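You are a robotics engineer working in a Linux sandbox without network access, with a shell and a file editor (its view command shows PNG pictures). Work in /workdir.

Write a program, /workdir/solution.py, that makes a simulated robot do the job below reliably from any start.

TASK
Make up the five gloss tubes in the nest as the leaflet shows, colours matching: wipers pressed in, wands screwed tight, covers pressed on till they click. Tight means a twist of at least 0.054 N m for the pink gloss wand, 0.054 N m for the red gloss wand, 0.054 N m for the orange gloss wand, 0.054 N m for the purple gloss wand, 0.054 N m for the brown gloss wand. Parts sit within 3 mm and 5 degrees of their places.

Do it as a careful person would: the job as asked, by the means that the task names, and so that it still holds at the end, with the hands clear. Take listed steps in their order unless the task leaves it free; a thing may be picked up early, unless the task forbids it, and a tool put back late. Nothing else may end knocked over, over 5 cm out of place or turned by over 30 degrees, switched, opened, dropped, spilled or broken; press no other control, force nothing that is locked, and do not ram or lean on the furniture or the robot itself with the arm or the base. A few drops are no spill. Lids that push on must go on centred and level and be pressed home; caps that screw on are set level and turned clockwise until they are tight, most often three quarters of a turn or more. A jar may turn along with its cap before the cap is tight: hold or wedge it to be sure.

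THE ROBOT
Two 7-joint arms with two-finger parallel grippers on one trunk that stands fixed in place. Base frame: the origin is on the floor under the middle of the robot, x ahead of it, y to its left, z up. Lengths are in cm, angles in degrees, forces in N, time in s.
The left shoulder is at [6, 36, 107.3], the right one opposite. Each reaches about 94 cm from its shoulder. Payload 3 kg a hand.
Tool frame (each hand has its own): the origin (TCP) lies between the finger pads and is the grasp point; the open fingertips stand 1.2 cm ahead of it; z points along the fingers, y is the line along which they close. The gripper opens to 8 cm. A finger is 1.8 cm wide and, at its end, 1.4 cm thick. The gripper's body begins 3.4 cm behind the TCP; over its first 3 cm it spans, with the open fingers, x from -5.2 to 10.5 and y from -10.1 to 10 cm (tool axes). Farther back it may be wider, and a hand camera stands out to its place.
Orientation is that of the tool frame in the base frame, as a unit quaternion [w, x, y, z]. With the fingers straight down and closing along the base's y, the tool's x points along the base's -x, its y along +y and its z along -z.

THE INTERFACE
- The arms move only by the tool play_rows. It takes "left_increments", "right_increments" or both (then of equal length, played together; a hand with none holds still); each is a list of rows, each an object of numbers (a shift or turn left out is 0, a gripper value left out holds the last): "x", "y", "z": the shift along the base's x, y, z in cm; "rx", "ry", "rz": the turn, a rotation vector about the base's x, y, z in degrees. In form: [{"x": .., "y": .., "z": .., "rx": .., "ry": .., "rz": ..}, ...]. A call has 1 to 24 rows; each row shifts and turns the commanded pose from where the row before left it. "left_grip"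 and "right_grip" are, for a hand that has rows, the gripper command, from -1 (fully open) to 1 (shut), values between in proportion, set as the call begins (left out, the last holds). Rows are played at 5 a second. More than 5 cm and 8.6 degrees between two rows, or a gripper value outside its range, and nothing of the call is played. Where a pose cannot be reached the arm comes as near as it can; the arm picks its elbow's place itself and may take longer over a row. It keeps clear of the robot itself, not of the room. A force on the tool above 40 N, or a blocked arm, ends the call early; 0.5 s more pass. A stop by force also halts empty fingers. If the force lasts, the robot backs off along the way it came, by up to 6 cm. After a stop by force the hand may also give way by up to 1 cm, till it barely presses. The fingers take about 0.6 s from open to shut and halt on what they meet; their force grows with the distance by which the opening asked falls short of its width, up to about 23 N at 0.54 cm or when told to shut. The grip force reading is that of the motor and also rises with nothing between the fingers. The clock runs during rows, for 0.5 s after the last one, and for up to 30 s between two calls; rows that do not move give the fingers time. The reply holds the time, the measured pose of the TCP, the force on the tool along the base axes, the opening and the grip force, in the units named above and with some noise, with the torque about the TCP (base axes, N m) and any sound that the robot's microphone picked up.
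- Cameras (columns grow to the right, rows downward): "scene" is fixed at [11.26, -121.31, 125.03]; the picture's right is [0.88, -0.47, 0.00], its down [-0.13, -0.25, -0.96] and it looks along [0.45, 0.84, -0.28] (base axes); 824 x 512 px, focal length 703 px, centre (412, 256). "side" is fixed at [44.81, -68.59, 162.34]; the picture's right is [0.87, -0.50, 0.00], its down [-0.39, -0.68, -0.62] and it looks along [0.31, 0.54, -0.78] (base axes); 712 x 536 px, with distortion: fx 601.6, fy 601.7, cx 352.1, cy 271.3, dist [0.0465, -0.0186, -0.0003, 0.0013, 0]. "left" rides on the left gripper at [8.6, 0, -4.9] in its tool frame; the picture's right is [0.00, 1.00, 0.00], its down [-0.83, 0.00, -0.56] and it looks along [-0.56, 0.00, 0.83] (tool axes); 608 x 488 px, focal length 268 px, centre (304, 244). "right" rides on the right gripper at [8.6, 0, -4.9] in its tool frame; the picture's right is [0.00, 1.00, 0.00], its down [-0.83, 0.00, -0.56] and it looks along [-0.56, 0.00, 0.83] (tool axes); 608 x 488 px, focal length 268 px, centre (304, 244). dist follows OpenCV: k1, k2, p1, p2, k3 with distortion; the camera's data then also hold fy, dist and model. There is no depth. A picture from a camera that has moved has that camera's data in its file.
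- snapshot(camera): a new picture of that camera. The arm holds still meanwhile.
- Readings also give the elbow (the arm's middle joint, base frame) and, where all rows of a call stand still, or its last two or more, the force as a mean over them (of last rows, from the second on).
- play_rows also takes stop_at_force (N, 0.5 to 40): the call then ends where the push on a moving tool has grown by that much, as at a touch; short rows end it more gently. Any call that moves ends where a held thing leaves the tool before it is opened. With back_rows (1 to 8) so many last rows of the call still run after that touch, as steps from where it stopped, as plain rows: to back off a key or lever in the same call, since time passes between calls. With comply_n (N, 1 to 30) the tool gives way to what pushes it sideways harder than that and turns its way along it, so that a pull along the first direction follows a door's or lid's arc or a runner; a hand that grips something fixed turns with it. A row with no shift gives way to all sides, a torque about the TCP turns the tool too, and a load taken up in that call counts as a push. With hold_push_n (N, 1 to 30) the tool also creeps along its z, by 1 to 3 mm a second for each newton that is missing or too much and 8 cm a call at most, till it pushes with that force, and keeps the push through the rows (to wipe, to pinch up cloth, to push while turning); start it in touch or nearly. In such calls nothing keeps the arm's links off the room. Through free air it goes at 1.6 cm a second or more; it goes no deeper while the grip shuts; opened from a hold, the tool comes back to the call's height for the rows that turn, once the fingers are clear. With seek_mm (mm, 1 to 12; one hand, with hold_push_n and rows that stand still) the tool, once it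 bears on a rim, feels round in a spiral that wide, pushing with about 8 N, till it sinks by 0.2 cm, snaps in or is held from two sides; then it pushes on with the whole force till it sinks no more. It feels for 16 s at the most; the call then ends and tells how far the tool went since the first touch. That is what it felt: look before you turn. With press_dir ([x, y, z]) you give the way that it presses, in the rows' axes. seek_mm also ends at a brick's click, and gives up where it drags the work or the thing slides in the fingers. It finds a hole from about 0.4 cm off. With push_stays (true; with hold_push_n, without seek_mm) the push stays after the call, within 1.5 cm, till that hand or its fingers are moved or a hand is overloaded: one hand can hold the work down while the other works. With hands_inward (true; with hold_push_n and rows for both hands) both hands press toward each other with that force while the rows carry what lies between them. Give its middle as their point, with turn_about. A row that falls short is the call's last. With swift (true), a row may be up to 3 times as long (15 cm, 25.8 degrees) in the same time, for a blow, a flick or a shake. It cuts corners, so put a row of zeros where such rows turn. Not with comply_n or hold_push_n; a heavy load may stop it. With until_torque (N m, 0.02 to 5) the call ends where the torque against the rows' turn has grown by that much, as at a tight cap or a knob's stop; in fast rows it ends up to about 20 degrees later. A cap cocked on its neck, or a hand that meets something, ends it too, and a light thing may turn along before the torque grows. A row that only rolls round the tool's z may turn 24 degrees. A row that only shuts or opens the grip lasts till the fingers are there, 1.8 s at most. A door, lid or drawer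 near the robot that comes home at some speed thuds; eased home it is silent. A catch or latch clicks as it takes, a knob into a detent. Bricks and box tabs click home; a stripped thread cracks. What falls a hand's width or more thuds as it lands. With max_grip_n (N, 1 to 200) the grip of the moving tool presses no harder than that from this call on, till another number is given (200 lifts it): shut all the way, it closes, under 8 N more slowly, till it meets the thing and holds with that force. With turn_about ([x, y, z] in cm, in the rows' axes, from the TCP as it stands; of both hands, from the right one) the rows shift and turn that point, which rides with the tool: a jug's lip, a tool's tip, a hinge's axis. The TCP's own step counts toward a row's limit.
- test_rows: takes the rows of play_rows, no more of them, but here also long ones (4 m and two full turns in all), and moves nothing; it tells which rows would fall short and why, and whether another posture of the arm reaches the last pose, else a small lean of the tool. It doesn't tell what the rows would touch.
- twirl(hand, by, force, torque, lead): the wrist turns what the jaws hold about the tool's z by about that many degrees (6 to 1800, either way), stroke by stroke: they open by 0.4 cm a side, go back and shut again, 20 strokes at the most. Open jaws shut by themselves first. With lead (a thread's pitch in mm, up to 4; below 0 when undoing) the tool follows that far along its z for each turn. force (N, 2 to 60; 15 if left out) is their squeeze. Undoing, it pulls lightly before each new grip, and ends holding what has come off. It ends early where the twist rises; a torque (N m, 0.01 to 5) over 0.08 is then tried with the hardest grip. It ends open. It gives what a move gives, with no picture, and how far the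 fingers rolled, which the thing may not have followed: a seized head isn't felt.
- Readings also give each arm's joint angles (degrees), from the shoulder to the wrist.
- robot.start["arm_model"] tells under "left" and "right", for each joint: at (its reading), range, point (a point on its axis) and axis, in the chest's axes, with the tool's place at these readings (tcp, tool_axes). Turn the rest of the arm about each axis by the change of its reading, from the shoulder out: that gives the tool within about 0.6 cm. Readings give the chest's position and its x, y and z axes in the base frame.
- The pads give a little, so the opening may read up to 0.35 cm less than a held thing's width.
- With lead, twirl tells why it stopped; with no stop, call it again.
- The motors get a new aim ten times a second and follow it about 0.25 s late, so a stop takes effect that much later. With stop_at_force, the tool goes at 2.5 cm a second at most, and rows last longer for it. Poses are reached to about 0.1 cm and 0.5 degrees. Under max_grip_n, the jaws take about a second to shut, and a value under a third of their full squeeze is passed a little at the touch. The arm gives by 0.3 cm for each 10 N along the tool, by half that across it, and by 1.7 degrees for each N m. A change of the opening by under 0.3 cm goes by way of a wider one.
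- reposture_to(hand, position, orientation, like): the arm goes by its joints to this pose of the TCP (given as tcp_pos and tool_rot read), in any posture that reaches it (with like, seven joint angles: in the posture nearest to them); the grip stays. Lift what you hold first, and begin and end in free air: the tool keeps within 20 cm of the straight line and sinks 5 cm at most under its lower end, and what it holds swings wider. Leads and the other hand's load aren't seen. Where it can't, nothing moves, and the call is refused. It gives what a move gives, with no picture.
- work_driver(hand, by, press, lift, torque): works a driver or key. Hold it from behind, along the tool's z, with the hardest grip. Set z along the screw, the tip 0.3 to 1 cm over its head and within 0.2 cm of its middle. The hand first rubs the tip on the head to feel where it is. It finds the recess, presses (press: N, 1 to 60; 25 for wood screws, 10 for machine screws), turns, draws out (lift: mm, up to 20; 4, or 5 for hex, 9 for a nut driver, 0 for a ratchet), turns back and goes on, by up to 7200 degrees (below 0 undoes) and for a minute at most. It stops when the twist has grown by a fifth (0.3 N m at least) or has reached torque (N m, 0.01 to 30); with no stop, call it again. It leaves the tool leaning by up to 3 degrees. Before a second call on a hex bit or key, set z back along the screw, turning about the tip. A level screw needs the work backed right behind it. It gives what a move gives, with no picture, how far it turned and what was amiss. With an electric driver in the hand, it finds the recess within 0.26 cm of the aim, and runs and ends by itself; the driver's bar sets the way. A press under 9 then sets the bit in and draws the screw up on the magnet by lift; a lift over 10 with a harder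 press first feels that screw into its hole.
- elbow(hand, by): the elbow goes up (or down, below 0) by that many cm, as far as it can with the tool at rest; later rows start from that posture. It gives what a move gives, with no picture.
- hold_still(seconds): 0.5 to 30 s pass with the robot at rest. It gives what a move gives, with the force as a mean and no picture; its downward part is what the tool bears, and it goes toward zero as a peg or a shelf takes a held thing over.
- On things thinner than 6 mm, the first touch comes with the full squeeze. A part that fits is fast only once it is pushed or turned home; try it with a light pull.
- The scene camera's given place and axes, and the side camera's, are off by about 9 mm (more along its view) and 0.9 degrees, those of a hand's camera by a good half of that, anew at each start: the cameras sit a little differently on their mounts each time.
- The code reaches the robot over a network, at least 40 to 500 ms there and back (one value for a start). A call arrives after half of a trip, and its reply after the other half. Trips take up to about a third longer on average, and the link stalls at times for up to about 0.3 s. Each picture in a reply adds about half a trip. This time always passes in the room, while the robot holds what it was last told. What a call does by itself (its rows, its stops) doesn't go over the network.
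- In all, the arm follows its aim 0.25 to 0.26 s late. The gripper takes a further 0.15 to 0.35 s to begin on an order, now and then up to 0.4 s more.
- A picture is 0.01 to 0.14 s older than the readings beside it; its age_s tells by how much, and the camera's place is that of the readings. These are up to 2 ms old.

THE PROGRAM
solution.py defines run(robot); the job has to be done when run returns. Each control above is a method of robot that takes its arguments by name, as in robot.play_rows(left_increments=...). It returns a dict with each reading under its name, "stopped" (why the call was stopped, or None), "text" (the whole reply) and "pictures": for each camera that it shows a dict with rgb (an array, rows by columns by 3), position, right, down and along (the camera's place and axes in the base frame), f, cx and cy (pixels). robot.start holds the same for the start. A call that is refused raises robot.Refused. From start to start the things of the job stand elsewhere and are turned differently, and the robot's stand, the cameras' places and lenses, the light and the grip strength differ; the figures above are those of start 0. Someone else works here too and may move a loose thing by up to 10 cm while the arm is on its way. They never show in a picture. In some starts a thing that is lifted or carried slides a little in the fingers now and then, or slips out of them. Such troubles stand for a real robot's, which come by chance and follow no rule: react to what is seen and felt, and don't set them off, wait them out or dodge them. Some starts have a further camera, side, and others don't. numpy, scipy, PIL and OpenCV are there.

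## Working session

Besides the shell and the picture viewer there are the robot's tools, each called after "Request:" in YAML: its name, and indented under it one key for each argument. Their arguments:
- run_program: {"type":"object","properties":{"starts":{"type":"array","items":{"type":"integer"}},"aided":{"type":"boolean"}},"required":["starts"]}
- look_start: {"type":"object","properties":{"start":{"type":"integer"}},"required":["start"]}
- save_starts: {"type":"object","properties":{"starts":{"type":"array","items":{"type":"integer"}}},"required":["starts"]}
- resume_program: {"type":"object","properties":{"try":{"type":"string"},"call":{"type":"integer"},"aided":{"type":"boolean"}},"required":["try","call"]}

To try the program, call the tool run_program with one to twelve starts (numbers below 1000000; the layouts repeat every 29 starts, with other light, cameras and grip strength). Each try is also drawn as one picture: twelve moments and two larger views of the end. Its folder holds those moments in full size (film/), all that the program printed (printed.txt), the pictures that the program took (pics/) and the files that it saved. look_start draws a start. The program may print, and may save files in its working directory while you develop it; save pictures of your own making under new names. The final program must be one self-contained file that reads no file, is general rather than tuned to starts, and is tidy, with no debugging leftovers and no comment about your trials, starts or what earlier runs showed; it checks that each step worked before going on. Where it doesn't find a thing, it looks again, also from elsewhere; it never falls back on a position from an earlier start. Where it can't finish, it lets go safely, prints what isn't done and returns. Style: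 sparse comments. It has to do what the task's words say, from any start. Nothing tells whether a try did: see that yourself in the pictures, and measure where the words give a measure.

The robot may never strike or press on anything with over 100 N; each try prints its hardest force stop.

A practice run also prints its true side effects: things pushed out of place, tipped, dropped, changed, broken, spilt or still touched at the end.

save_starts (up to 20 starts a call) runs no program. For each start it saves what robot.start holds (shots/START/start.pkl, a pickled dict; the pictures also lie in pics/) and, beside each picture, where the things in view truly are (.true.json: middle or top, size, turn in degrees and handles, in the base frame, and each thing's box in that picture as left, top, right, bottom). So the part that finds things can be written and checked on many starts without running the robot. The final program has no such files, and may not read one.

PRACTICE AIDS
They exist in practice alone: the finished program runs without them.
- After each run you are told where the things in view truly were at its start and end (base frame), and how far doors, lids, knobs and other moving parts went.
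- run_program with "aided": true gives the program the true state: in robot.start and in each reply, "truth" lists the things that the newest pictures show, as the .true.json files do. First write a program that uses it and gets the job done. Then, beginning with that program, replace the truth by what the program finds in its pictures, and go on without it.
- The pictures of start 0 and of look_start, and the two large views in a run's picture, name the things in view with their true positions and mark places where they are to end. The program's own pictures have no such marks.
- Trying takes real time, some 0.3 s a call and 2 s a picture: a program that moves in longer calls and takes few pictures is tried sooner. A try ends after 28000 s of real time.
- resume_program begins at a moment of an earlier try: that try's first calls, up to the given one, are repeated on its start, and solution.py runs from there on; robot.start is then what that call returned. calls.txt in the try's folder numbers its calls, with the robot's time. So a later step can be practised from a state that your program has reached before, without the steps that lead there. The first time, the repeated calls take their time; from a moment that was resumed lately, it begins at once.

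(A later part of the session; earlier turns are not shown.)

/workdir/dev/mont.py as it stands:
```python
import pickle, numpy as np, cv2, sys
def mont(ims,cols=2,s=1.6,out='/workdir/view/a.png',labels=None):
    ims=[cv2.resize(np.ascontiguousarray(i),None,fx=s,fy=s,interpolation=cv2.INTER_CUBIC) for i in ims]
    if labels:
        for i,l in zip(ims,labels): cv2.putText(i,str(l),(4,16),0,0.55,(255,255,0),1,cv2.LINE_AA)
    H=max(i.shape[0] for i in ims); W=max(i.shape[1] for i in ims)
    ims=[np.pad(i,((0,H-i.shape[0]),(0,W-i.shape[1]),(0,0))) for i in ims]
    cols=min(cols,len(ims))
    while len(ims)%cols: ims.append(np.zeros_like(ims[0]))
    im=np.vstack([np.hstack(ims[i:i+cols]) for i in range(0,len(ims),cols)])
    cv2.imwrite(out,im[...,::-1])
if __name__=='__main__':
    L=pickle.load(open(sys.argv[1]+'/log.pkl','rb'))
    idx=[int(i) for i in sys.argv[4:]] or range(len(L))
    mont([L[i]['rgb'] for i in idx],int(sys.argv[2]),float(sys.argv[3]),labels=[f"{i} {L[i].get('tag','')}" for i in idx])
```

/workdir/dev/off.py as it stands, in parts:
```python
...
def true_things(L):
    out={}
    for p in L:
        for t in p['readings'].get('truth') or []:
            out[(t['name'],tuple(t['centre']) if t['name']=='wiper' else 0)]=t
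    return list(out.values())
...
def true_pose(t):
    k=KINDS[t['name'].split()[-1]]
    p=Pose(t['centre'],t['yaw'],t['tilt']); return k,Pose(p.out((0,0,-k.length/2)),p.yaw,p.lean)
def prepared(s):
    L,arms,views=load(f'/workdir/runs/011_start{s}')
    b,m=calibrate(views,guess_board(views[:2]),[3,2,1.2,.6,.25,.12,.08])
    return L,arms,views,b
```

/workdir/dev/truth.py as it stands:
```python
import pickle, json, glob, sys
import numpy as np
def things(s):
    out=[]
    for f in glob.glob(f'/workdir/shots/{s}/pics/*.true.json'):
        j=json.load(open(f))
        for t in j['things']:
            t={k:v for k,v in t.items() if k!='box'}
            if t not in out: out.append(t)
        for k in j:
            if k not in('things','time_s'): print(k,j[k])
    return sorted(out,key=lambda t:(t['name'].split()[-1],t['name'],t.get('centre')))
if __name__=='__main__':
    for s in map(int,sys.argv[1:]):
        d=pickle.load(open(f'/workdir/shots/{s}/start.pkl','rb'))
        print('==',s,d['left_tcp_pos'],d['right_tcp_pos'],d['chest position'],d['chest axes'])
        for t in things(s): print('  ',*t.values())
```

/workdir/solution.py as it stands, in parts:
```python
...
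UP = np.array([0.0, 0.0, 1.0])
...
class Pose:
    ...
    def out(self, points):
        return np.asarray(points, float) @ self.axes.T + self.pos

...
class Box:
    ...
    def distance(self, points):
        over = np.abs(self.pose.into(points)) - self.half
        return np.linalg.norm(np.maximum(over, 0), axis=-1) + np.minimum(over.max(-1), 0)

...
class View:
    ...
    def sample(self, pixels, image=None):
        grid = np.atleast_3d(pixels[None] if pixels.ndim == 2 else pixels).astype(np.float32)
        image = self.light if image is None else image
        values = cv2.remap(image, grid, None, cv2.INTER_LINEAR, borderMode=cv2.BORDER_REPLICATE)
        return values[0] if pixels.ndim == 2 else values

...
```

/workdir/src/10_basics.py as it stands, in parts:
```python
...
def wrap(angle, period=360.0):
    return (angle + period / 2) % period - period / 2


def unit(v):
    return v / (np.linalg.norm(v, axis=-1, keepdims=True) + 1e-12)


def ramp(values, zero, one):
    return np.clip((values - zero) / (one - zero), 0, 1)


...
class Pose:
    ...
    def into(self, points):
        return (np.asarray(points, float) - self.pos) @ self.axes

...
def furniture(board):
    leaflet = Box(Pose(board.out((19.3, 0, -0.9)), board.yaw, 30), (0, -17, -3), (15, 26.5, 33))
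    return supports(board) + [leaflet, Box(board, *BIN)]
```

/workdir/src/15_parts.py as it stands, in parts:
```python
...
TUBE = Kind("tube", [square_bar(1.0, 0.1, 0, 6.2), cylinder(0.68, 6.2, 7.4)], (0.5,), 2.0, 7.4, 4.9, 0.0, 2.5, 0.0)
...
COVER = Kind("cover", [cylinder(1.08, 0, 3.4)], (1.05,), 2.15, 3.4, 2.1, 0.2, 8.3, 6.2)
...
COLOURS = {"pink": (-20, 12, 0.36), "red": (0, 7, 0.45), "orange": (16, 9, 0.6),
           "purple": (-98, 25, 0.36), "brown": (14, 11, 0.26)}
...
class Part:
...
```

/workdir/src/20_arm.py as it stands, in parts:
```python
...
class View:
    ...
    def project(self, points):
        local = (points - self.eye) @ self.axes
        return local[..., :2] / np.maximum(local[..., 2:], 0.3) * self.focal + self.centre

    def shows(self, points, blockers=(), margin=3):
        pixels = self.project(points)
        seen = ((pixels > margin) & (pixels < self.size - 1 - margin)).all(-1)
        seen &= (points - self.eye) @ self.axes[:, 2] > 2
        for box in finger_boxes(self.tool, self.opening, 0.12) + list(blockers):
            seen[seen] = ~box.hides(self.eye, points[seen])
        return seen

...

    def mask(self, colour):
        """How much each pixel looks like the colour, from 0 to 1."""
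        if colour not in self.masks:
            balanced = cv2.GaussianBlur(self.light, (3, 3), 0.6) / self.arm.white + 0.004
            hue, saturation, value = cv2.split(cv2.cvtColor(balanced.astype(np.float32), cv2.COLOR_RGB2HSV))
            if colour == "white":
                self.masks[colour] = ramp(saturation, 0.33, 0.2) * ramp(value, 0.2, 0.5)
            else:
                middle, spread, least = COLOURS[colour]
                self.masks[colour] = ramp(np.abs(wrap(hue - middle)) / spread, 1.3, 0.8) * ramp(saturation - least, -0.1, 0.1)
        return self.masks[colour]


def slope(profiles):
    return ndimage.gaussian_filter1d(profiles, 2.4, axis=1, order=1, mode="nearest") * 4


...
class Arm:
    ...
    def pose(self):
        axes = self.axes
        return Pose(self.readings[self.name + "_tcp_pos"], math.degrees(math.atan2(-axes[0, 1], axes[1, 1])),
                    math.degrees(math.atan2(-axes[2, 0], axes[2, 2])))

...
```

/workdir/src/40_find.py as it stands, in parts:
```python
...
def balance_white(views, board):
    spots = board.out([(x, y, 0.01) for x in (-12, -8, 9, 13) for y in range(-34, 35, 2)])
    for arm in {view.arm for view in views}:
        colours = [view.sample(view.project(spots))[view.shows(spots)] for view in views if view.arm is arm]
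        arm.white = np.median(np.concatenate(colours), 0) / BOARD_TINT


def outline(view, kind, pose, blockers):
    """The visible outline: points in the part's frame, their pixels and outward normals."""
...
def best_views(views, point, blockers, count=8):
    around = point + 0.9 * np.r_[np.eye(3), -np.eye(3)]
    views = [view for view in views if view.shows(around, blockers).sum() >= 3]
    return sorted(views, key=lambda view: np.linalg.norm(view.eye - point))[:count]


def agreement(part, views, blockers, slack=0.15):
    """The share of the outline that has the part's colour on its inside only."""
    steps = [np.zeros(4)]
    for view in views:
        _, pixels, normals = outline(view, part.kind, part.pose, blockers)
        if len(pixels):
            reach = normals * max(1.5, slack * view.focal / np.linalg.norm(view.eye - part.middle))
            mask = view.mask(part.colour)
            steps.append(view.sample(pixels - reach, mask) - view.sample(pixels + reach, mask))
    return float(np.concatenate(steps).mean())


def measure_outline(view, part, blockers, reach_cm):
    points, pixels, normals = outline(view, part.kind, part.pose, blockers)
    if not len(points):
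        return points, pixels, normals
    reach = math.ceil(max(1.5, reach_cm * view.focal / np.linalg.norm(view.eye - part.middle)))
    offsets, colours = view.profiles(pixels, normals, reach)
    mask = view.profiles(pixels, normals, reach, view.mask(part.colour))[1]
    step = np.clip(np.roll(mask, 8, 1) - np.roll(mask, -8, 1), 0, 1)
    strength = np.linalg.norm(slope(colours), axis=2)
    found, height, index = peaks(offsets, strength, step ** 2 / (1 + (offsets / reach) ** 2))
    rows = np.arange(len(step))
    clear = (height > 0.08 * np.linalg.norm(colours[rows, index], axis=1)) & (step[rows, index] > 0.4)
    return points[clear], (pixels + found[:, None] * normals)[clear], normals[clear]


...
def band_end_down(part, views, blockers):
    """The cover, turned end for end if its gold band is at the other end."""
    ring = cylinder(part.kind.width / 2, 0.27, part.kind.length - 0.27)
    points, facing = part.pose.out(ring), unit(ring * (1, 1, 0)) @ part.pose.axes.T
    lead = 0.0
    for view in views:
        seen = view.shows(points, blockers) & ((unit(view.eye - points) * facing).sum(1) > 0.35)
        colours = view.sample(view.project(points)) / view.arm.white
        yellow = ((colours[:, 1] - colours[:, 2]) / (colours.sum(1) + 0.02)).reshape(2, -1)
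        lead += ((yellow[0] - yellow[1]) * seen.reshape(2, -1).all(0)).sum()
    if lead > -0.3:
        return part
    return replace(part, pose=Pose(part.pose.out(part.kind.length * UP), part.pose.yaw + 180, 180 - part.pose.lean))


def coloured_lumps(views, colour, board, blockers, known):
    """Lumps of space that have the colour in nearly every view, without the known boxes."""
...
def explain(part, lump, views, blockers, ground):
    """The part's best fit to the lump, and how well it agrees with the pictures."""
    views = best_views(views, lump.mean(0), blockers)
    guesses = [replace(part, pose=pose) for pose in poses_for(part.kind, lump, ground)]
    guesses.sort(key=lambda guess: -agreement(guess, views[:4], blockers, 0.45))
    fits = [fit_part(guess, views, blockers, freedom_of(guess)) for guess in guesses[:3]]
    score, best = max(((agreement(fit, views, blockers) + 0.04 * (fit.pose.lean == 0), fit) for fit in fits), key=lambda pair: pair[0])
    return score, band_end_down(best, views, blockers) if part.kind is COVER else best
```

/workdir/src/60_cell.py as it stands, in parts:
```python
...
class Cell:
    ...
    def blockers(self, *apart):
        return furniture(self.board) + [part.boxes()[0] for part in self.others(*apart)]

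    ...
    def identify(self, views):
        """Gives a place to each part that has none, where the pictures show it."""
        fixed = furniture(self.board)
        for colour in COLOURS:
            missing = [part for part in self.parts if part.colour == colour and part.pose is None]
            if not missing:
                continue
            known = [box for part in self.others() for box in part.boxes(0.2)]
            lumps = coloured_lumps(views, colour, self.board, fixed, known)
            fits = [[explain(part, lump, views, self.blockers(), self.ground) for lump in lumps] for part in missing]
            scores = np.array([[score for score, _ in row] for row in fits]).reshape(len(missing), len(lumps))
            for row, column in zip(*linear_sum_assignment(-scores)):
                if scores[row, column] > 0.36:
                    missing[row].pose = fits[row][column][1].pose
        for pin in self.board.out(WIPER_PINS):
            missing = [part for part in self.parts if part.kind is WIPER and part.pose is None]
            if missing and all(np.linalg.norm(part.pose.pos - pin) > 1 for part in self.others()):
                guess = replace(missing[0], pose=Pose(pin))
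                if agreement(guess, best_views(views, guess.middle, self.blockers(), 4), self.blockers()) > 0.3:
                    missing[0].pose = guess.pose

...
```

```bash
_LOG, _EV, _N, _CTX, _TRUTH, _OUT = [], [], [0], [''], {}, open('trace.txt', 'w')
def _say(*a):
    print(*a, file=_OUT); _OUT.flush()
_call = Arm.call
def _c(self, control, **k):
    _N[0] += 1
    r = _call(self, control, **k)
    for t in r.get('truth') or []:
        if t['name'] != 'wiper': _TRUTH[t['name'].replace(' gloss', '')] = t
    if control == 'snapshot':
        p = dict(r['pictures'][k['camera']]); p['rgb'] = cv2.imencode('.png', p['rgb'])[1]
        j = _JOB[0]
        _LOG.append(dict(p, cam=k['camera'], tag=_CTX[0], n=_N[0], mount=self.mount.copy(), white=self.white.copy(),
                         board=j.board and (j.board.pos, j.board.yaw),
                         held=self.load and (str(self.load), self.held.pos, self.held.lean),
                         parts=[(str(q), q.pose and (q.pose.pos, q.pose.yaw, q.pose.lean), q.slot) for q in j.parts],
                         readings={a: b for a, b in self.readings.items() if a not in ('pictures', 'text')}))
        _say(f'   #{_N[0]} pic {len(_LOG) - 1}')
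    elif control == 'test_rows':
        if 'short' in r['text']: _say(f'   #{_N[0]} test', r['text'][:200])
    else:
        h = self.name; R = self.readings
        extra = [l for l in r['text'].split('\n') if not l.startswith(('left_', 'right_', 'chest', 'time')) and 'joints allow' not in l]
        opts = {a: b for a, b in k.items() if 'incr' not in a and a != 'hand'}
        inh = ''
        if self.load and str(self.load) in _TRUTH:
            t = _TRUTH[str(self.load)]; inh = f"inhand {self.pose.into(t['centre']) - self.held.out(UP * self.load.kind.length / 2)} tilt {t['tilt']}"
        _say(f"   #{_N[0]} t{R['time']} {h[0]} {control[:5]} {len(k.get(h + '_increments', []))} {list(opts.values())} {self.pose.pos} {self.pose.yaw:.1f} {self.pose.lean:.1f} F{R[h + '_force']} T{R[h + '_torque'][2]} o{self.opening}", *extra, inh)
    return r
Arm.call = _c
_JOB = [None]
def _wrap(cls, name):
    f = getattr(cls, name)
    def g(self, *a, **k):
        _JOB[0] = self
        old = _CTX[0]; _CTX[0] = name + ' ' + ' '.join(str(x) for x in a if isinstance(x, (Part, int)))
        d = ''
        for x in a:
            if isinstance(x, Plan):
                s, t = x.source.carrier(x.held), x.target.carrier(x.held)
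                d = f'{x.arm.name} cost {x.cost:.1f} from {s.pos} {s.yaw:.0f} {s.lean:.0f} to {t.pos} {t.yaw:.0f} {t.lean:.0f}'
        if name != 'measure': _say(f'>{_CTX[0]} {d}')
        before = a[0].pose if name == 'measure' else None
        try:
            r = f(self, *a, **k)
        except Setback as e:
            _say(f'!{_CTX[0]}: {e}'); raise
        finally:
            _CTX[0] = old
        if name == 'measure':
            p = a[0]; t = _TRUTH.get(str(p))
            _say(f'=measure {p} {r} agree {agreement(p, a[1], self.blockers(p, *a[2:])):.2f} at {p.pose.pos} {p.pose.yaw:.1f} {p.pose.lean:.1f} moved {p.pose.pos - before.pos} {p.pose.yaw - before.yaw:.1f}', f"err {p.pose.out(UP * p.kind.length / 2) - t['centre']}" if t else '')
        if name == 'identify':
            for p in self.parts: _say('=', p, p.pose and f'{self.board.into(p.pose.pos)} {p.pose.yaw:.0f} {p.pose.lean:.0f}')
        return r
    setattr(cls, name, g)
for _n in 'work find_board survey identify search pick insert put_down press screw measure plan_stopover recover inspect regrasp'.split():
    if hasattr(Job, _n): _wrap(Job, _n)
_run = run
def run(robot):
    try:
        _run(robot)
    except Exception:
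        _tb.print_exc(file=_OUT); print(_tb.format_exc()[-600:])
    print('fast', ''.join(str(sum(p.fast for p in _JOB[0].column(s))) for s in range(5)), 'cpu', round(_time.process_time()))
    _OUT.flush(); _pk.dump(_LOG, open('log.pkl', 'wb'))
E
cat > dev/t_plan.py <<'E'
exec(open('/workdir/dev/off.py').read())
class R: pass
for s in map(int,sys.argv[1:]):
    L,arms,views,b=prepared(s); balance_white(views,b)
    r=R(); r.start=L[0]['readings']; j=Job(r); j.arms=list(arms.values()); j.board=b
    t=time.time(); j.identify(views); print('==',s,b.pos,'missing',[str(p) for p in j.parts if not p.pose],round(time.time()-t,1))
    T={t['name'].replace(' gloss',''):t for t in true_things(L)}
    for p in j.parts:
        if p.pose and str(p) in T:
            e=p.pose.out(UP*p.kind.length/2)-T[str(p)]['centre']
            if np.abs(e).max()>.14 or abs(p.pose.lean-T[str(p)]['tilt'])>3: print('   ERR',p,e,p.pose.lean)
    for kind in(TUBE,WIPER,WAND,COVER):
        line=''
        for slot in range(4,-1,-1):
            colour='white' if kind is WIPER else list(COLOURS)[slot]
            spare=[p for p in j.parts if p.kind is kind and p.colour==colour and p.slot is None and p.pose]
            if not spare: continue
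            t=time.time()
            for k in range(2):
                plan,part=min([(j.plan(p,j.seat(kind,slot),slot),p) for p in spare],key=lambda a:a[0].cost if a[0] else 1e9)
                direct=bool(plan)
                if not plan: plan=j.plan_stopover(part,slot)
                if not plan: line+=' NONE'; break
                a,c=plan.source.carrier(plan.held),plan.target.carrier(plan.held)
                line+=f' {plan.arm.name[0]}{plan.cost:.1f}({wrap(a.yaw):.0f},{a.lean:.0f}>{wrap(c.yaw):.0f},{c.lean:.0f})'
                part.pose=plan.target
                if direct: part.slot=slot; break
            line+=f' {time.time()-t:.0f}s |'
        print('  ',kind.name,line)
E
python3 dev/t_plan.py 0 18 6 20
```

```text
== 0 [ 70.54 -10.92  75.81] missing [] 25.7
   ERR orange cover [ 0.05  0.05 -0.09] 180.0
   tube  r0.2(123,0>90,0) 0s | r0.1(59,0>90,0) 0s | r0.1(72,0>90,0) 0s | l1.7(-80,0>-90,0) 0s | l0.5(-44,0>-90,0) 0s |
   wiper  r1.0(90,0>60,0) 1s | r2.9(45,-10>60,-10) 1s | l3.0(-45,-10>-45,-10) 1s | l1.6(-60,0>-75,0) 0s | l1.1(-60,0>-75,0) 0s |
   wand  r0.9(45,0>60,0) 0s | r0.9(45,0>60,0) 0s | r1.0(45,0>60,0) 0s | r0.9(45,0>75,0) 0s | r1.1(45,0>75,0) 0s |
   cover  r1.7(90,0>60,0) 0s | r0.1(45,0>60,0) 0s | NONE 7s | r3.8(-180,10>105,10) 0s | r12.1(-176,20>0,20) l11.4(-180,45>-75,-45) 4s |
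== 18 [ 55.48 -10.95  75.84] missing ['white wiper'] 25.1
   tube  r0.4(162,0>90,0) 0s | l0.1(-40,0>-90,0) 0s | l5.6(-0,-28>-135,10) l13.9(-135,45>0,-45) 3s | l0.1(-55,0>-90,0) 0s | l0.1(-24,0>-90,0) 0s |
   wiper  r0.1(90,0>60,0) 1s | r0.1(90,0>60,0) 1s | l0.1(-60,0>-90,0) 1s | l0.1(-60,0>-90,0) 0s |
   wand  r0.9(45,0>60,0) 0s | r0.9(45,0>60,0) 0s | r0.9(45,0>75,0) 0s | r1.2(45,0>75,0) 0s | r0.9(45,0>75,0) 0s |
   cover  r0.1(0,0>60,0) 0s | r2.2(7,0>-180,0) l12.8(-180,54>-120,-36) 7s | r2.4(90,0>0,1) l12.8(-180,54>-120,-36) 7s | r0.2(15,0>75,0) 0s | r0.1(45,0>75,0) 0s |
== 6 [50.49 -6.03 75.85] missing [] 24.5
   ERR brown tube [ 12.38 -20.8    0.86] 0.0
   ERR orange cover [ 0.   -0.   -0.04] 180.0
   tube  l1.6(-93,0>-90,0) 0s | l0.1(-58,0>-90,0) 0s | l0.0(-95,0>-90,0) 0s | r0.0(95,0>90,0) 0s | l3.4(-70,0>-45,1) r14.0(135,45>0,-45) 2s |
   wiper  r0.1(90,0>75,0) 2s | r0.1(90,0>75,0) 1s | l0.1(-60,0>-90,0) 1s | l0.1(-60,0>-90,0) 1s | l0.1(-60,0>-75,0) 0s |
   wand  r0.9(45,0>75,0) 0s | l1.1(-135,0>-90,0) 1s | r0.9(45,0>75,0) 0s | l0.9(-105,0>-90,0) 0s | r0.9(60,0>90,0) 0s |
   cover  r1.6(90,0>75,0) 0s | l0.1(-120,0>-90,0) 0s | NONE 7s | r0.8(150,0>75,0) 0s | l0.1(-105,0>-75,0) 0s |
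== 20 [ 65.49 -15.97  75.85] missing ['white wiper', 'white wiper', 'white wiper'] 25.6
   tube  r0.2(33,0>90,0) 0s | r0.3(164,0>90,0) 0s | r2.0(116,0>90,0) 0s | r0.1(73,0>90,0) 0s | r6.1(177,36>0,-2) l12.8(-180,54>-90,-36) 2s |
   wiper  r3.2(45,-10>60,-10) 0s | l4.4(-45,-20>-45,-20) 0s |
   wand  r0.9(45,0>60,0) 0s | r0.9(45,0>60,0) 0s | r0.9(45,0>60,0) 0s | r0.9(45,0>60,0) 0s | r0.9(45,0>75,0) 0s |
   cover  r7.5(1,-10>135,-10) r11.4(135,45>30,-45) 4s | l12.7(-180,54>-60,-37) 0s | r0.2(0,0>60,0) 0s | r0.1(60,0>60,0) 0s | r1.1(60,0>75,0) 0s |
```

```bash
cd /workdir && python3 - <<'E'
s=open('src/20_arm.py').read()
a=s.index('    def mask(self'); b=s.index('def slope(')
s=s[:a]+'''    @functools.cached_property
    def hsv(self):
        balanced = cv2.GaussianBlur(self.light, (3, 3), 0.6) / self.arm.white + 0.004
        return cv2.cvtColor(balanced.astype(np.float32), cv2.COLOR_RGB2HSV)

    def hsv_at(self, points):
        columns, rows = np.clip(np.round(self.project(points)), 0, self.size - 1).astype(int).T
        return self.hsv[rows, columns].T

    def mask(self, colour):
        """How much each pixel looks like the colour, from 0 to 1."""
        if colour not in self.masks:
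            hue, saturation, value = cv2.split(self.hsv)
            if colour == "white":
                self.masks[colour] = ramp(saturation, 0.3, 0.15) * ramp(value, 0.25, 0.8)
            else:
                middle, spread, least = COLOURS[colour]
                self.masks[colour] = ramp(np.abs(wrap(hue - middle)) / spread, 1.3, 0.8) * ramp(saturation - least, -0.1, 0.1)
        return self.masks[colour]


'''+s[b:]
open('src/20_arm.py','w').write(s)
s=open('src/40_find.py').read()
a=s.index('    lead = 0.0\n'); b=s.index('        return part\n',a)
s=s[:a]+'''    leads = [np.zeros(2)]
    for view in views:
        seen = view.shows(points, blockers) & ((unit(view.eye - points) * facing).sum(1) > 0.35)
        golden = np.clip(wrap(view.hsv_at(points)[0] - COLOURS[part.colour][0]), 0, 20).reshape(2, -1)
        leads.append((golden[0] - golden[1])[seen.reshape(2, -1).all(0)])
    DEBUG.append(np.concatenate(leads).mean())
    if np.concatenate(leads).mean() > (-4 if part.pose.lean == 0 else 0):
'''+s[b:]
s=s.replace('''    views = best_views(views, lump.mean(0), blockers)
''','''    views = best_views(views, lump.mean(0), blockers)
    chroma = np.percentile(np.concatenate([[0]] + [view.hsv_at(lump)[1:].prod(0) for view in views]), 75)
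    if not views or {"orange": chroma < 0.55, "brown": chroma > 0.75}.get(part.colour):
        return 0.0, part
''')
s+='DEBUG=[]\n'
open('src/40_find.py','w').write(s)
E
cat > dev/t_id.py <<'E'
exec(open('/workdir/dev/off.py').read())
class R: pass
for s in map(int,sys.argv[1:]):
    L,arms,views,b=prepared(s); balance_white(views,b)
    r=R(); r.start=L[0]['readings']; j=Job(r); j.arms=list(arms.values()); j.board=b
    t=time.time(); j.identify(views[2:]); print('==',s,'missing',[str(p) for p in j.parts if not p.pose],round(time.time()-t,1))
    T={t['name'].replace(' gloss',''):t for t in true_things(L)}
    o=''; ch=''
    for p in j.parts:
        if not p.pose: continue
        bl=j.blockers(p); vs=best_views(views,p.middle,bl)
        o+=f'{agreement(p,vs,bl)*100:.0f} '
        if p.kind is COVER: band_end_down(p,vs,bl); o+=f'({p.pose.lean:.0f}:{DEBUG[-1]:.0f}) '
        if p.colour in('orange','brown'):
            P=p.pose.out(p.kind.middle+(p.kind.solids[0]-p.kind.middle)*np.random.rand(20,len(p.kind.solids[0]),3)).reshape(-1,3)
            ch+=f'{np.percentile(np.concatenate([v.hsv_at(P)[1:].prod(0) for v in vs]),75):.2f} '
        if str(p) in T:
            e=p.pose.out(UP*p.kind.length/2)-T[str(p)]['centre']
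            if np.abs(e).max()>.14 or abs(p.pose.lean-T[str(p)]['tilt'])>3: print('   ERR',p,e,p.pose.lean)
    print('  ',o,'|',ch)
E
(python3 dev/t_id.py 0 1 6 9 10 13 > /tmp/a.txt & python3 dev/t_id.py 15 18 20 21 25 26 > /tmp/b.txt; wait); cat /tmp/a.txt /tmp/b.txt
```

```text
== 0 missing [] 21.3
   88 66 75 79 48 49 50 56 51 49 96 92 97 93 78 82 (91:11) 85 (0:8) 83 (0:0) 74 (0:8) 65 (0:10)  | 1.50 0.15 2.17 0.30 1.52 0.24 
== 1 missing [] 22.1
   84 84 78 85 41 51 65 59 57 56 94 82 95 89 69 85 (0:3) 57 (0:16) 79 (0:4) 65 (0:15) 63 (91:17)  | 1.28 0.13 2.03 0.32 2.34 0.41 
== 6 missing [] 18.9
   67 73 86 81 51 45 50 56 57 58 96 90 95 93 75 80 (0:8) 78 (0:9) 83 (0:0) 78 (0:9) 53 (0:13)  | 1.29 0.20 2.44 0.39 2.55 0.35 
== 9 missing [] 22.6
   84 85 56 92 55 51 56 61 58 60 95 89 95 92 69 42 (0:14) 70 (0:17) 87 (0:0) 74 (0:7) 69 (92:15)  | 1.33 0.12 2.37 0.33 2.52 0.39 
== 10 missing [] 17.3
   ERR red tube [-0.06  0.14 -0.01] 91.2536981872815
   80 85 68 82 55 58 63 63 63 62 92 89 95 90 70 51 (0:11) 82 (0:6) 94 (0:4) 69 (0:12) 64 (0:6)  | 1.30 0.20 2.18 0.33 2.59 0.40 
== 13 missing [] 18.6
   70 73 82 81 51 54 60 68 68 66 93 77 91 86 66 73 (0:7) 66 (0:12) 83 (0:2) 73 (0:7) 53 (0:9)  | 1.39 0.13 2.33 0.38 2.23 0.38 
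== 15 missing ['brown tube'] 18.3
   79 62 83 58 58 66 65 60 57 92 76 92 90 62 71 (0:14) 67 (0:7) 85 (0:0) 74 (0:2) 46 (0:15)  | 0.94 1.86 0.31 2.09 0.29 
== 18 missing [] 19.4
   72 79 84 71 61 40 50 53 50 50 97 95 97 92 80 88 (0:6) 58 (0:16) 84 (91:8) 80 (90:13) 82 (0:13)  | 2.57 0.26 1.96 0.34 2.45 0.30 
== 20 missing [] 20.0Traceback (most recent call last):
  File "/workdir/dev/t_id.py", line 16, in <module>
    ch+=f'{np.percentile(np.concatenate([v.hsv_at(P)[1:].prod(0) for v in vs]),75):.2f} '
                         ~~~~~~~~~~~~~~^^^^^^^^^^^^^^^^^^^^^^^^^^^^^^^^^^^^^^^
ValueError: need at least one array to concatenate
```

```bash
cd /workdir && cat >> dev/off.py <<'E'
class _R: pass
def job_for(L,arms,b):
    r=_R(); r.start=L[0]['readings']; j=Job(r); j.arms=list(arms.values()); j.board=b; return j
def crop(v,part,R=40,z=3,bl=(),c=None):
    u,w=np.clip(v.project(part.middle if c is None else c),R,v.size-R).astype(int)
    im=cv2.resize(v.rgb[w-R:w+R,u-R:u+R],None,fx=z,fy=z,interpolation=cv2.INTER_CUBIC)
    if part:
        for q in outline(v,part.kind,part.pose,bl)[1]: cv2.circle(im,tuple(np.round((q-(u-R,w-R)+.5)*z-.5).astype(int).tolist()),0,(0,255,0),1)
    return im
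E
cat > dev/t_id2.py <<'E'
exec(open('/workdir/dev/off.py').read())
ims=[]
for s in (15,20):
    L,arms,views,b=prepared(s); balance_white(views,b); j=job_for(L,arms,b); views=views[2:]
    j.identify(views)
    print([(t['name'],b.into(t['centre']).round(1).tolist(),t['tilt']) for t in true_things(L) if 'tube' in t['name'] or 'cover' in t['name']])
    print([(str(p),b.into(p.middle).round(1).tolist(),round(p.pose.lean),len(best_views(views,p.middle,j.blockers(p)))) for p in j.parts if p.pose and p.kind in(TUBE,COVER)])
    if s==15:
        k,p=true_pose([t for t in true_things(L) if t['name']=='brown gloss tube'][0]); P=Part(k,'brown',p)
        print([(len(l),b.into(l.mean(0)),explain(P,l,views,j.blockers(),j.ground)[0]) for l in coloured_lumps(views,'brown',b,furniture(b),[])])
        ims+=[crop(v,None,c=p.out(UP*3.7)) for v in best_views(views,p.out(UP*3.7),[])]
    else:
        for P in j.parts:
            if P.kind is COVER and P.pose.lean>10: ims+=[crop(v,P) for v in best_views(views,P.middle,[])[:4]]
mont(ims,8,.9)
E
python3 dev/t_id2.py
```

```text
[('pink gloss tube', [19.0, -0.3, 2.2], 51), ('red gloss tube', [10.1, 12.4, 3.7], 0), ('orange gloss tube', [-8.2, -1.3, 3.7], 0), ('purple gloss tube', [2.6, 38.4, 2.8], 0), ('brown gloss tube', [-15.0, 0.3, 3.7], 0), ('pink cover', [-14.6, -18.6, 1.7], 0), ('red cover', [-9.7, -14.8, 1.7], 0), ('orange cover', [1.5, -34.1, 1.7], 0)]
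[('pink tube', [18.6, -0.2, 1.9], 51, 5), ('red tube', [10.1, 12.4, 3.1], 0, 8), ('orange tube', [-8.2, -1.3, 3.1], 0, 8), ('purple tube', [2.6, 38.4, 2.2], 0, 7), ('pink cover', [-14.6, -18.6, 1.7], 0, 5), ('red cover', [-9.7, -14.8, 1.7], 0, 8), ('orange cover', [1.6, -34.1, 1.7], 0, 5), ('purple cover', [13.3, -7.5, 1.7], 0, 8), ('brown cover', [9.1, -4.3, 1.7], 0, 8)]
[(456, array([-8.29, -1.27,  3.83]), 0.0), (313, array([-15.07,   0.15,   4.19]), 0.3201578414721769), (185, array([  1.5 , -34.09,   2.29]), 0.0), (90, array([  9.94, -21.47,   7.43]), 0.0), (82, array([ 9.16, -4.26,  2.26]), 0.0), (55, array([-19.82, -52.56,   0.95]), 0.0), (48, array([ -0.01, -21.52,   7.36]), 0.09744313391221461), (40, array([22.63,  7.1 ,  6.71]), 0.0)]
[('pink gloss tube', [19.0, 4.6, 2.3], 51), ('red gloss tube', [-6.9, 7.6, 3.8], 0), ('orange gloss tube', [-4.3, 36.4, 2.9], 0), ('purple gloss tube', [-11.6, 37.0, 2.9], 0), ('brown gloss tube', [-17.4, -0.1, 2.9], 0), ('pink cover', [-11.1, -28.2, 1.8], 0), ('red cover', [-11.7, -9.6, 1.8], 0), ('orange cover', [-18.6, -8.3, 0.9], 0)]
[('pink tube', [18.6, 4.7, 1.9], 52, 8), ('red tube', [-6.9, 7.6, 3.1], 0, 8), ('orange tube', [-4.3, 36.4, 2.2], 0, 0), ('purple tube', [-11.6, 37.0, 2.2], 0, 7), ('brown tube', [-4.3, 36.4, 2.2], 0, 0), ('pink cover', [-11.1, -28.3, 1.7], 0, 6), ('red cover', [-11.7, -9.6, 1.7], 0, 8), ('orange cover', [-18.7, -8.3, 0.8], 0, 8), ('purple cover', [-17.7, -15.8, 0.2], 91, 8), ('brown cover', [17.7, -8.9, 0.2], 90, 8)]
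```

View /workdir/view/a.png

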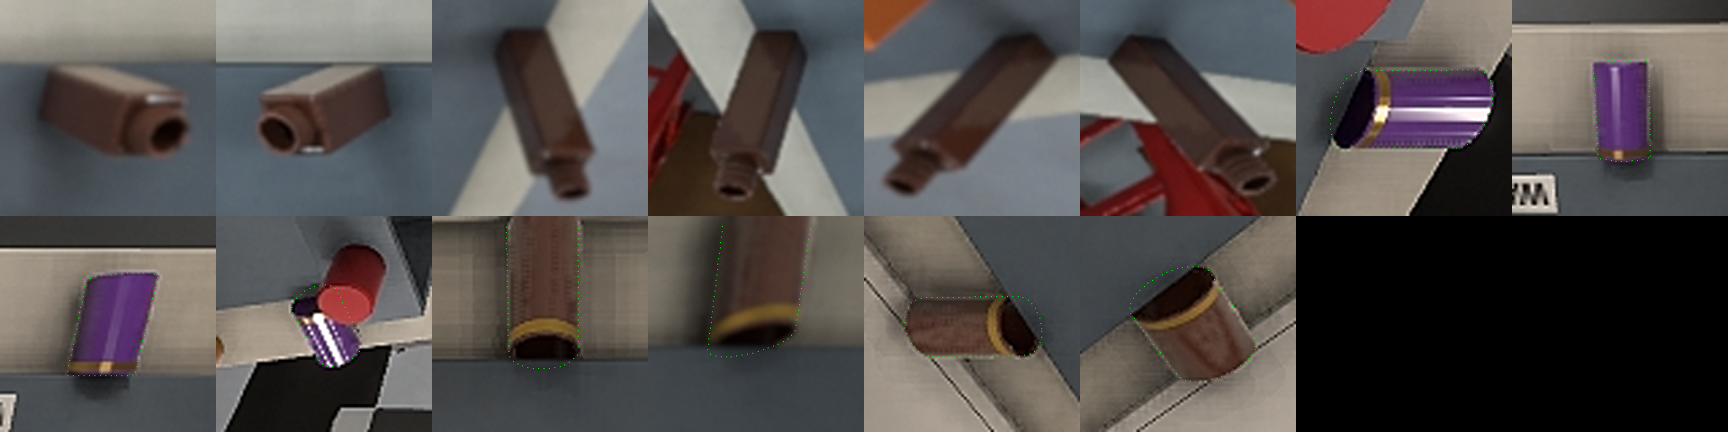

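```bash
cd /workdir && python3 - <<'E'
s=open('src/40_find.py').read()
a=s.index('def agreement'); b=s.index('def measure_outline')
s=s[:a]+'''def agreement(part, views, blockers, slack=0.15):
    """The share of the outline that shows as an edge, with the part's colour on its inside only."""
    steps = [np.zeros(4)]
    for view in views:
        _, pixels, normals = outline(view, part.kind, part.pose, blockers)
        if len(pixels):
            reach = normals * max(1.5, slack * view.focal / np.linalg.norm(view.eye - part.middle))
            inner, outer = view.sample(pixels - reach), view.sample(pixels + reach)
            edge = ramp(np.linalg.norm(inner - outer, axis=1) / np.linalg.norm(inner + outer + 0.01, axis=1), 0.07, 0.2)
            inner, outer = (view.sample(pixels + side * reach, view.mask(part.colour)) for side in (-1, 1))
            steps.append(np.maximum(inner, edge * min(0.7, 3 * inner.mean())) - outer)
    return float(np.concatenate(steps).mean())


def right_shade(part, views):
    """Orange and brown have nearly one hue and differ in strength."""
    points = np.concatenate([part.middle + (part.pose.out(part.kind.solids[0]) - part.middle) * k for k in (0.2, 0.5, 0.8)])
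    chroma = np.percentile([view.hsv_at(points)[1:].prod(0) for view in views], 75)
    return {"orange": chroma > 0.58, "brown": chroma < 0.68}.get(part.colour, True)


'''+s[b:]
s=s.replace('''    chroma = np.percentile(np.concatenate([[0]] + [view.hsv_at(lump)[1:].prod(0) for view in views]), 75)
    if not views or {"orange": chroma < 0.55, "brown": chroma > 0.75}.get(part.colour):
''','''    if not views:
''')
s=s.replace('''    return score, band_end_down''','''    if not right_shade(best, views) or any(box.distance(best.middle) < 0.3 for box in blockers):
        return 0.0, best
    return score, band_end_down''')
open('src/40_find.py','w').write(s)
E
(python3 dev/t_id.py 0 1 6 9 10 13 > /tmp/a.txt & python3 dev/t_id.py 15 18 20 21 25 26 > /tmp/b.txt; wait); cat /tmp/a.txt /tmp/b.txt; cat src/*.py dev/tail.py > solution.py
```

```text
== 0 missing [] 23.7
   91 83 80 83 72 54 56 59 55 58 96 94 97 93 88 90 (91:10) 92 (0:8) 91 (0:0) 85 (0:8) 82 (0:10)  | 1.48 0.15 2.14 0.30 1.51 0.24 
== 1 missing [] 23.9
   86 90 82 86 73 56 70 63 61 60 95 87 96 89 85 88 (0:3) 82 (0:16) 83 (0:4) 83 (0:15) 79 (91:17)  | 1.26 0.13 2.03 0.32 2.34 0.41 
== 6 missing [] 23.1
   81 85 90 86 70 49 53 59 60 61 97 93 95 93 87 88 (0:8) 90 (0:9) 89 (0:0) 86 (0:9) 76 (0:13)  | 1.28 0.20 2.49 0.39 2.53 0.35 
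== 9 missing [] 28.9
   87 89 62 92 74 56 61 65 64 66 95 92 95 92 85 65 (0:14) 87 (0:17) 90 (0:0) 79 (0:7) 86 (92:15)  | 1.33 0.12 2.36 0.33 2.53 0.39 
== 10 missing [] 22.9
   ERR red tube [-0.06  0.14 -0.01] 91.2536981872815
   86 87 76 85 69 67 70 66 66 66 92 92 95 90 87 79 (0:11) 90 (0:6) 94 (0:4) 80 (0:12) 83 (0:6)  | 1.33 0.20 2.13 0.33 2.58 0.40 
== 13 missing [] 22.3
   80 85 87 85 74 59 64 72 72 72 94 83 92 86 85 83 (0:7) 83 (0:12) 90 (0:2) 79 (0:7) 74 (0:9)  | 1.40 0.13 2.33 0.39 2.18 0.38 
== 15 missing [] 22.7
   85 82 89 77 64 63 69 67 62 60 94 87 93 90 84 82 (0:14) 84 (0:7) 90 (0:0) 82 (0:2) 75 (0:15)  | 0.96 0.13 1.90 0.31 2.07 0.29 
== 18 missing [] 20.6
   83 87 87 78 78 47 56 59 52 55 97 95 97 92 89 92 (0:6) 81 (0:16) 86 (91:8) 88 (90:14) 90 (0:13)  | 2.59 0.26 1.94 0.34 2.47 0.30 
== 20 missing [] 24.3
   83 85 82 74 72 45 48 49 52 67 97 93 96 94 90 88 (0:3) 87 (0:10) 82 (0:8) 79 (91:14) 81 (90:13)  | 1.98 0.18 1.95 0.34 2.57 0.31 
== 21 missing [] 24.8
   90 75 90 87 81 68 72 74 74 78 97 93 95 92 88 82 (0:14) 86 (0:14) 93 (0:6) 83 (0:10) 82 (0:15)  | 1.30 0.20 2.20 0.34 1.44 0.32 
== 25 missing [] 25.1
   89 88 91 85 75 59 64 66 65 57 94 93 97 94 86 93 (0:-0) 84 (0:11) 91 (90:8) 79 (0:15) 71 (0:14)  | 1.35 0.14 2.01 0.32 2.29 0.36 
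== 26 missing [] 24.4
   88 75 84 75 74 63 67 68 64 61 87 90 86 87 84 82 (0:14) 66 (0:16) 83 (0:7) 80 (0:10) 78 (0:14)  | 1.17 0.19 2.11 0.45 4.01 0.28 
```

```bash
cd /workdir && sed -i 's/scores\[row, column\] > 0.36/scores[row, column] > 0.5/' src/60_cell.py && sed -i '/DEBUG/d' src/40_find.py && cat src/*.py dev/tail.py > solution.py
```

```text
(no output)
```

Request:
run_program:
  starts: [21,18,6]
  aided: true

```text
start 21: the program ran to its end; ended at 1362 s after 959 calls; force stops 0; side effects: gloss tube red on the floor; gloss tube brown on the floor; picture: runs/013_start21/film.png
truly, at the start (base frame, cm): pink gloss tube middle [69.2, 5.9, 79.6], turned 111.0 degrees; red gloss tube middle [42.4, 6.0, 78.7], turned 23.0 degrees; orange gloss tube middle [54.6, 14.1, 79.6], turned -19.0 degrees; purple gloss tube middle [51.1, 9.1, 79.6], turned 79.0 degrees; brown gloss tube middle [75.3, 22.5, 79.6], turned -129.0 degrees; wiper middle [50.5, 33.5, 77.7], turned 90.0 degrees; pink gloss wand middle [65.5, -17.5, 80.2], turned 90.0 degrees; pink cover middle [74.3, -35.5, 76.7], turned -22.0 degrees; wiper middle [55.5, 33.5, 77.7], turned 90.0 degrees; red gloss wand middle [50.5, -17.5, 80.2], turned 90.0 degrees; red cover middle [46.0, -24.5, 77.6], turned -113.0 degrees; wiper middle [60.5, 33.5, 77.7], turned 90.0 degrees; orange gloss wand middle [70.5, -17.5, 80.2], turned 90.0 degrees; orange cover middle [85.1, -26.3, 76.7], turned 40.0 degrees; wiper middle [65.5, 33.5, 77.7], turned 90.0 degrees; purple gloss wand middle [55.5, -17.5, 80.2], turned 90.0 degrees
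truly, at the end (base frame, cm): pink gloss tube middle [72.3, 14.1, 76.9], turned -90.0 degrees; red gloss tube middle [39.2, -45.1, 1.0], turned 98.0 degrees; orange gloss tube middle [62.5, 4.0, 80.4], turned -1.0 degrees; purple gloss tube middle [72.8, -1.0, 76.9], turned 90.0 degrees; brown gloss tube middle [-43.0, 27.1, 1.0], turned -5.0 degrees; wiper middle [62.5, 4.0, 83.7], turned 80.0 degrees; pink gloss wand middle [65.5, -17.5, 80.2], turned 90.0 degrees; pink cover middle [74.3, -35.5, 76.7], turned -22.0 degrees; wiper middle [55.5, 33.5, 77.7], turned 90.0 degrees; red gloss wand middle [50.5, -17.5, 80.2], turned 90.0 degrees; red cover middle [46.0, -24.5, 77.6], turned -113.0 degrees; wiper middle [60.5, 33.5, 77.7], turned 90.0 degrees; orange gloss wand middle [62.5, 4.0, 81.2], turned 119.0 degrees; orange cover middle [62.5, 4.0, 84.6], turned 116.0 degrees; wiper middle [65.5, 33.5, 77.7], turned 90.0 degrees; purple gloss wand middle [55.5, -17.5, 80.2], turned 90.0 degrees
brown tube: it would not go in
purple tube: it would not go in
red tube: it would not go in
pink tube: it would not go in
brown tube: it was not found
purple tube: the fingers did not close on it
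red tube: it was not found
pink tube: it would not go in
fast 00300 cpu 48

start 18: the program ran to its end; ended at 1606 s after 903 calls; force stops 1, the hardest at 40 N; side effects: none; picture: runs/013_start18/film.png
truly, at the start (base frame, cm): pink gloss tube middle [49.6, 26.1, 78.7], turned 67.0 degrees; red gloss tube middle [53.8, 5.7, 79.6], turned 124.0 degrees; orange gloss tube middle [74.5, 0.6, 78.1], turned 90.0 degrees; purple gloss tube middle [41.8, 13.0, 79.6], turned 50.0 degrees; brown gloss tube middle [38.0, 17.0, 78.7], turned 164.0 degrees; wiper middle [45.5, 18.5, 77.7], turned 90.0 degrees; pink gloss wand middle [60.5, -32.5, 80.2], turned 90.0 degrees; pink cover middle [65.2, -45.5, 77.6], turned 82.0 degrees; wiper middle [50.5, 18.5, 77.7], turned 90.0 degrees; red gloss wand middle [45.5, -32.5, 80.2], turned 90.0 degrees; red cover middle [43.4, -52.3, 76.7], turned -87.0 degrees; wiper middle [55.5, 18.5, 77.7], turned 90.0 degrees; orange gloss wand middle [65.5, -32.5, 80.2], turned 90.0 degrees; orange cover middle [45.3, -47.7, 76.1], turned -180.0 degrees; wiper middle [60.5, 18.5, 77.7], turned 90.0 degrees; purple gloss wand middle [50.5, -32.5, 80.2], turned 90.0 degrees
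truly, at the end (base frame, cm): pink gloss tube middle [57.5, -1.0, 80.4], turned 0.0 degrees; red gloss tube middle [57.5, -6.0, 80.4], turned 90.0 degrees; orange gloss tube middle [74.9, 0.6, 77.3], turned 90.0 degrees; purple gloss tube middle [57.5, -16.0, 80.4], turned 0.0 degrees; brown gloss tube middle [57.5, -21.0, 80.4], turned 89.0 degrees; wiper middle [57.5, -6.0, 83.7], turned 71.0 degrees; pink gloss wand middle [57.5, -1.0, 81.2], turned 120.0 degrees; pink cover middle [57.5, -1.0, 84.6], turned 114.0 degrees; wiper middle [57.5, -16.0, 83.7], turned 59.0 degrees; red gloss wand middle [57.5, -6.0, 81.2], turned 120.0 degrees; red cover middle [57.5, -6.0, 84.6], turned -41.0 degrees; wiper middle [57.5, -21.0, 83.7], turned 60.0 degrees; orange gloss wand middle [65.5, -32.5, 80.2], turned 90.0 degrees; orange cover middle [45.3, -47.7, 76.1], turned -180.0 degrees; wiper middle [60.5, 18.5, 77.7], turned 90.0 degrees; purple gloss wand middle [57.5, -16.0, 81.2], turned 104.0 degrees
orange tube: the left arm was stopped: stopped in row 6 (left hand): the force on the tool passed its limit at 40 N (the readings are from after the stop); the commanded pose is now the measured one
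orange tube: it is no longer where it was
fast 33033 cpu 55

start 6: the program ran to its end; ended at 1759 s after 1014 calls; force stops 0; side effects: none; picture: runs/013_start6/film.png
truly, at the start (base frame, cm): pink gloss tube middle [40.9, 34.9, 76.0], turned 90.0 degrees; red gloss tube middle [38.7, 4.7, 79.6], turned -172.0 degrees; orange gloss tube middle [44.9, -2.0, 79.6], turned 88.0 degrees; purple gloss tube middle [36.4, -13.0, 79.6], turned -150.0 degrees; brown gloss tube middle [32.5, 18.8, 78.7], turned 54.0 degrees; wiper middle [40.5, 23.5, 77.7], turned 90.0 degrees; pink gloss wand middle [55.5, -27.5, 80.2], turned 90.0 degrees; pink cover middle [35.8, -6.4, 77.6], turned -163.0 degrees; wiper middle [45.5, 23.5, 77.7], turned 90.0 degrees; red gloss wand middle [40.5, -27.5, 80.2], turned 90.0 degrees; red cover middle [63.1, -11.0, 77.6], turned -124.0 degrees; wiper middle [50.5, 23.5, 77.7], turned 90.0 degrees; orange gloss wand middle [60.5, -27.5, 80.2], turned 90.0 degrees; orange cover middle [55.0, -32.1, 77.6], turned -48.0 degrees; wiper middle [55.5, 23.5, 77.7], turned 90.0 degrees; purple gloss wand middle [45.5, -27.5, 80.2], turned 90.0 degrees
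truly, at the end (base frame, cm): pink gloss tube middle [39.4, -45.1, 76.0], turned -34.0 degrees; red gloss tube middle [52.5, -1.0, 80.4], turned 179.0 degrees; orange gloss tube middle [52.5, -6.0, 80.4], turned 90.0 degrees; purple gloss tube middle [52.5, -11.0, 80.4], turned 180.0 degrees; brown gloss tube middle [52.5, -16.0, 80.4], turned 0.0 degrees; wiper middle [52.5, -11.0, 83.7], turned 82.0 degrees; pink gloss wand middle [55.5, -27.5, 80.2], turned 90.0 degrees; pink cover middle [35.8, -6.4, 77.6], turned -163.0 degrees; wiper middle [52.5, -16.0, 83.7], turned 71.0 degrees; red gloss wand middle [52.5, -1.0, 81.2], turned 105.0 degrees; red cover middle [52.5, -1.0, 84.6], turned 161.0 degrees; wiper middle [52.5, -6.0, 83.7], turned 63.0 degrees; orange gloss wand middle [52.5, -6.0, 81.2], turned 120.0 degrees; orange cover middle [52.5, -6.0, 84.6], turned -77.0 degrees; wiper middle [52.5, -1.0, 83.7], turned 67.0 degrees; purple gloss wand middle [52.5, -11.0, 81.2], turned 135.0 degrees
pink tube: it would not go in
pink tube: reposture_to was refused: it found no way there; nothing moved
fast 03333 cpu 47
```

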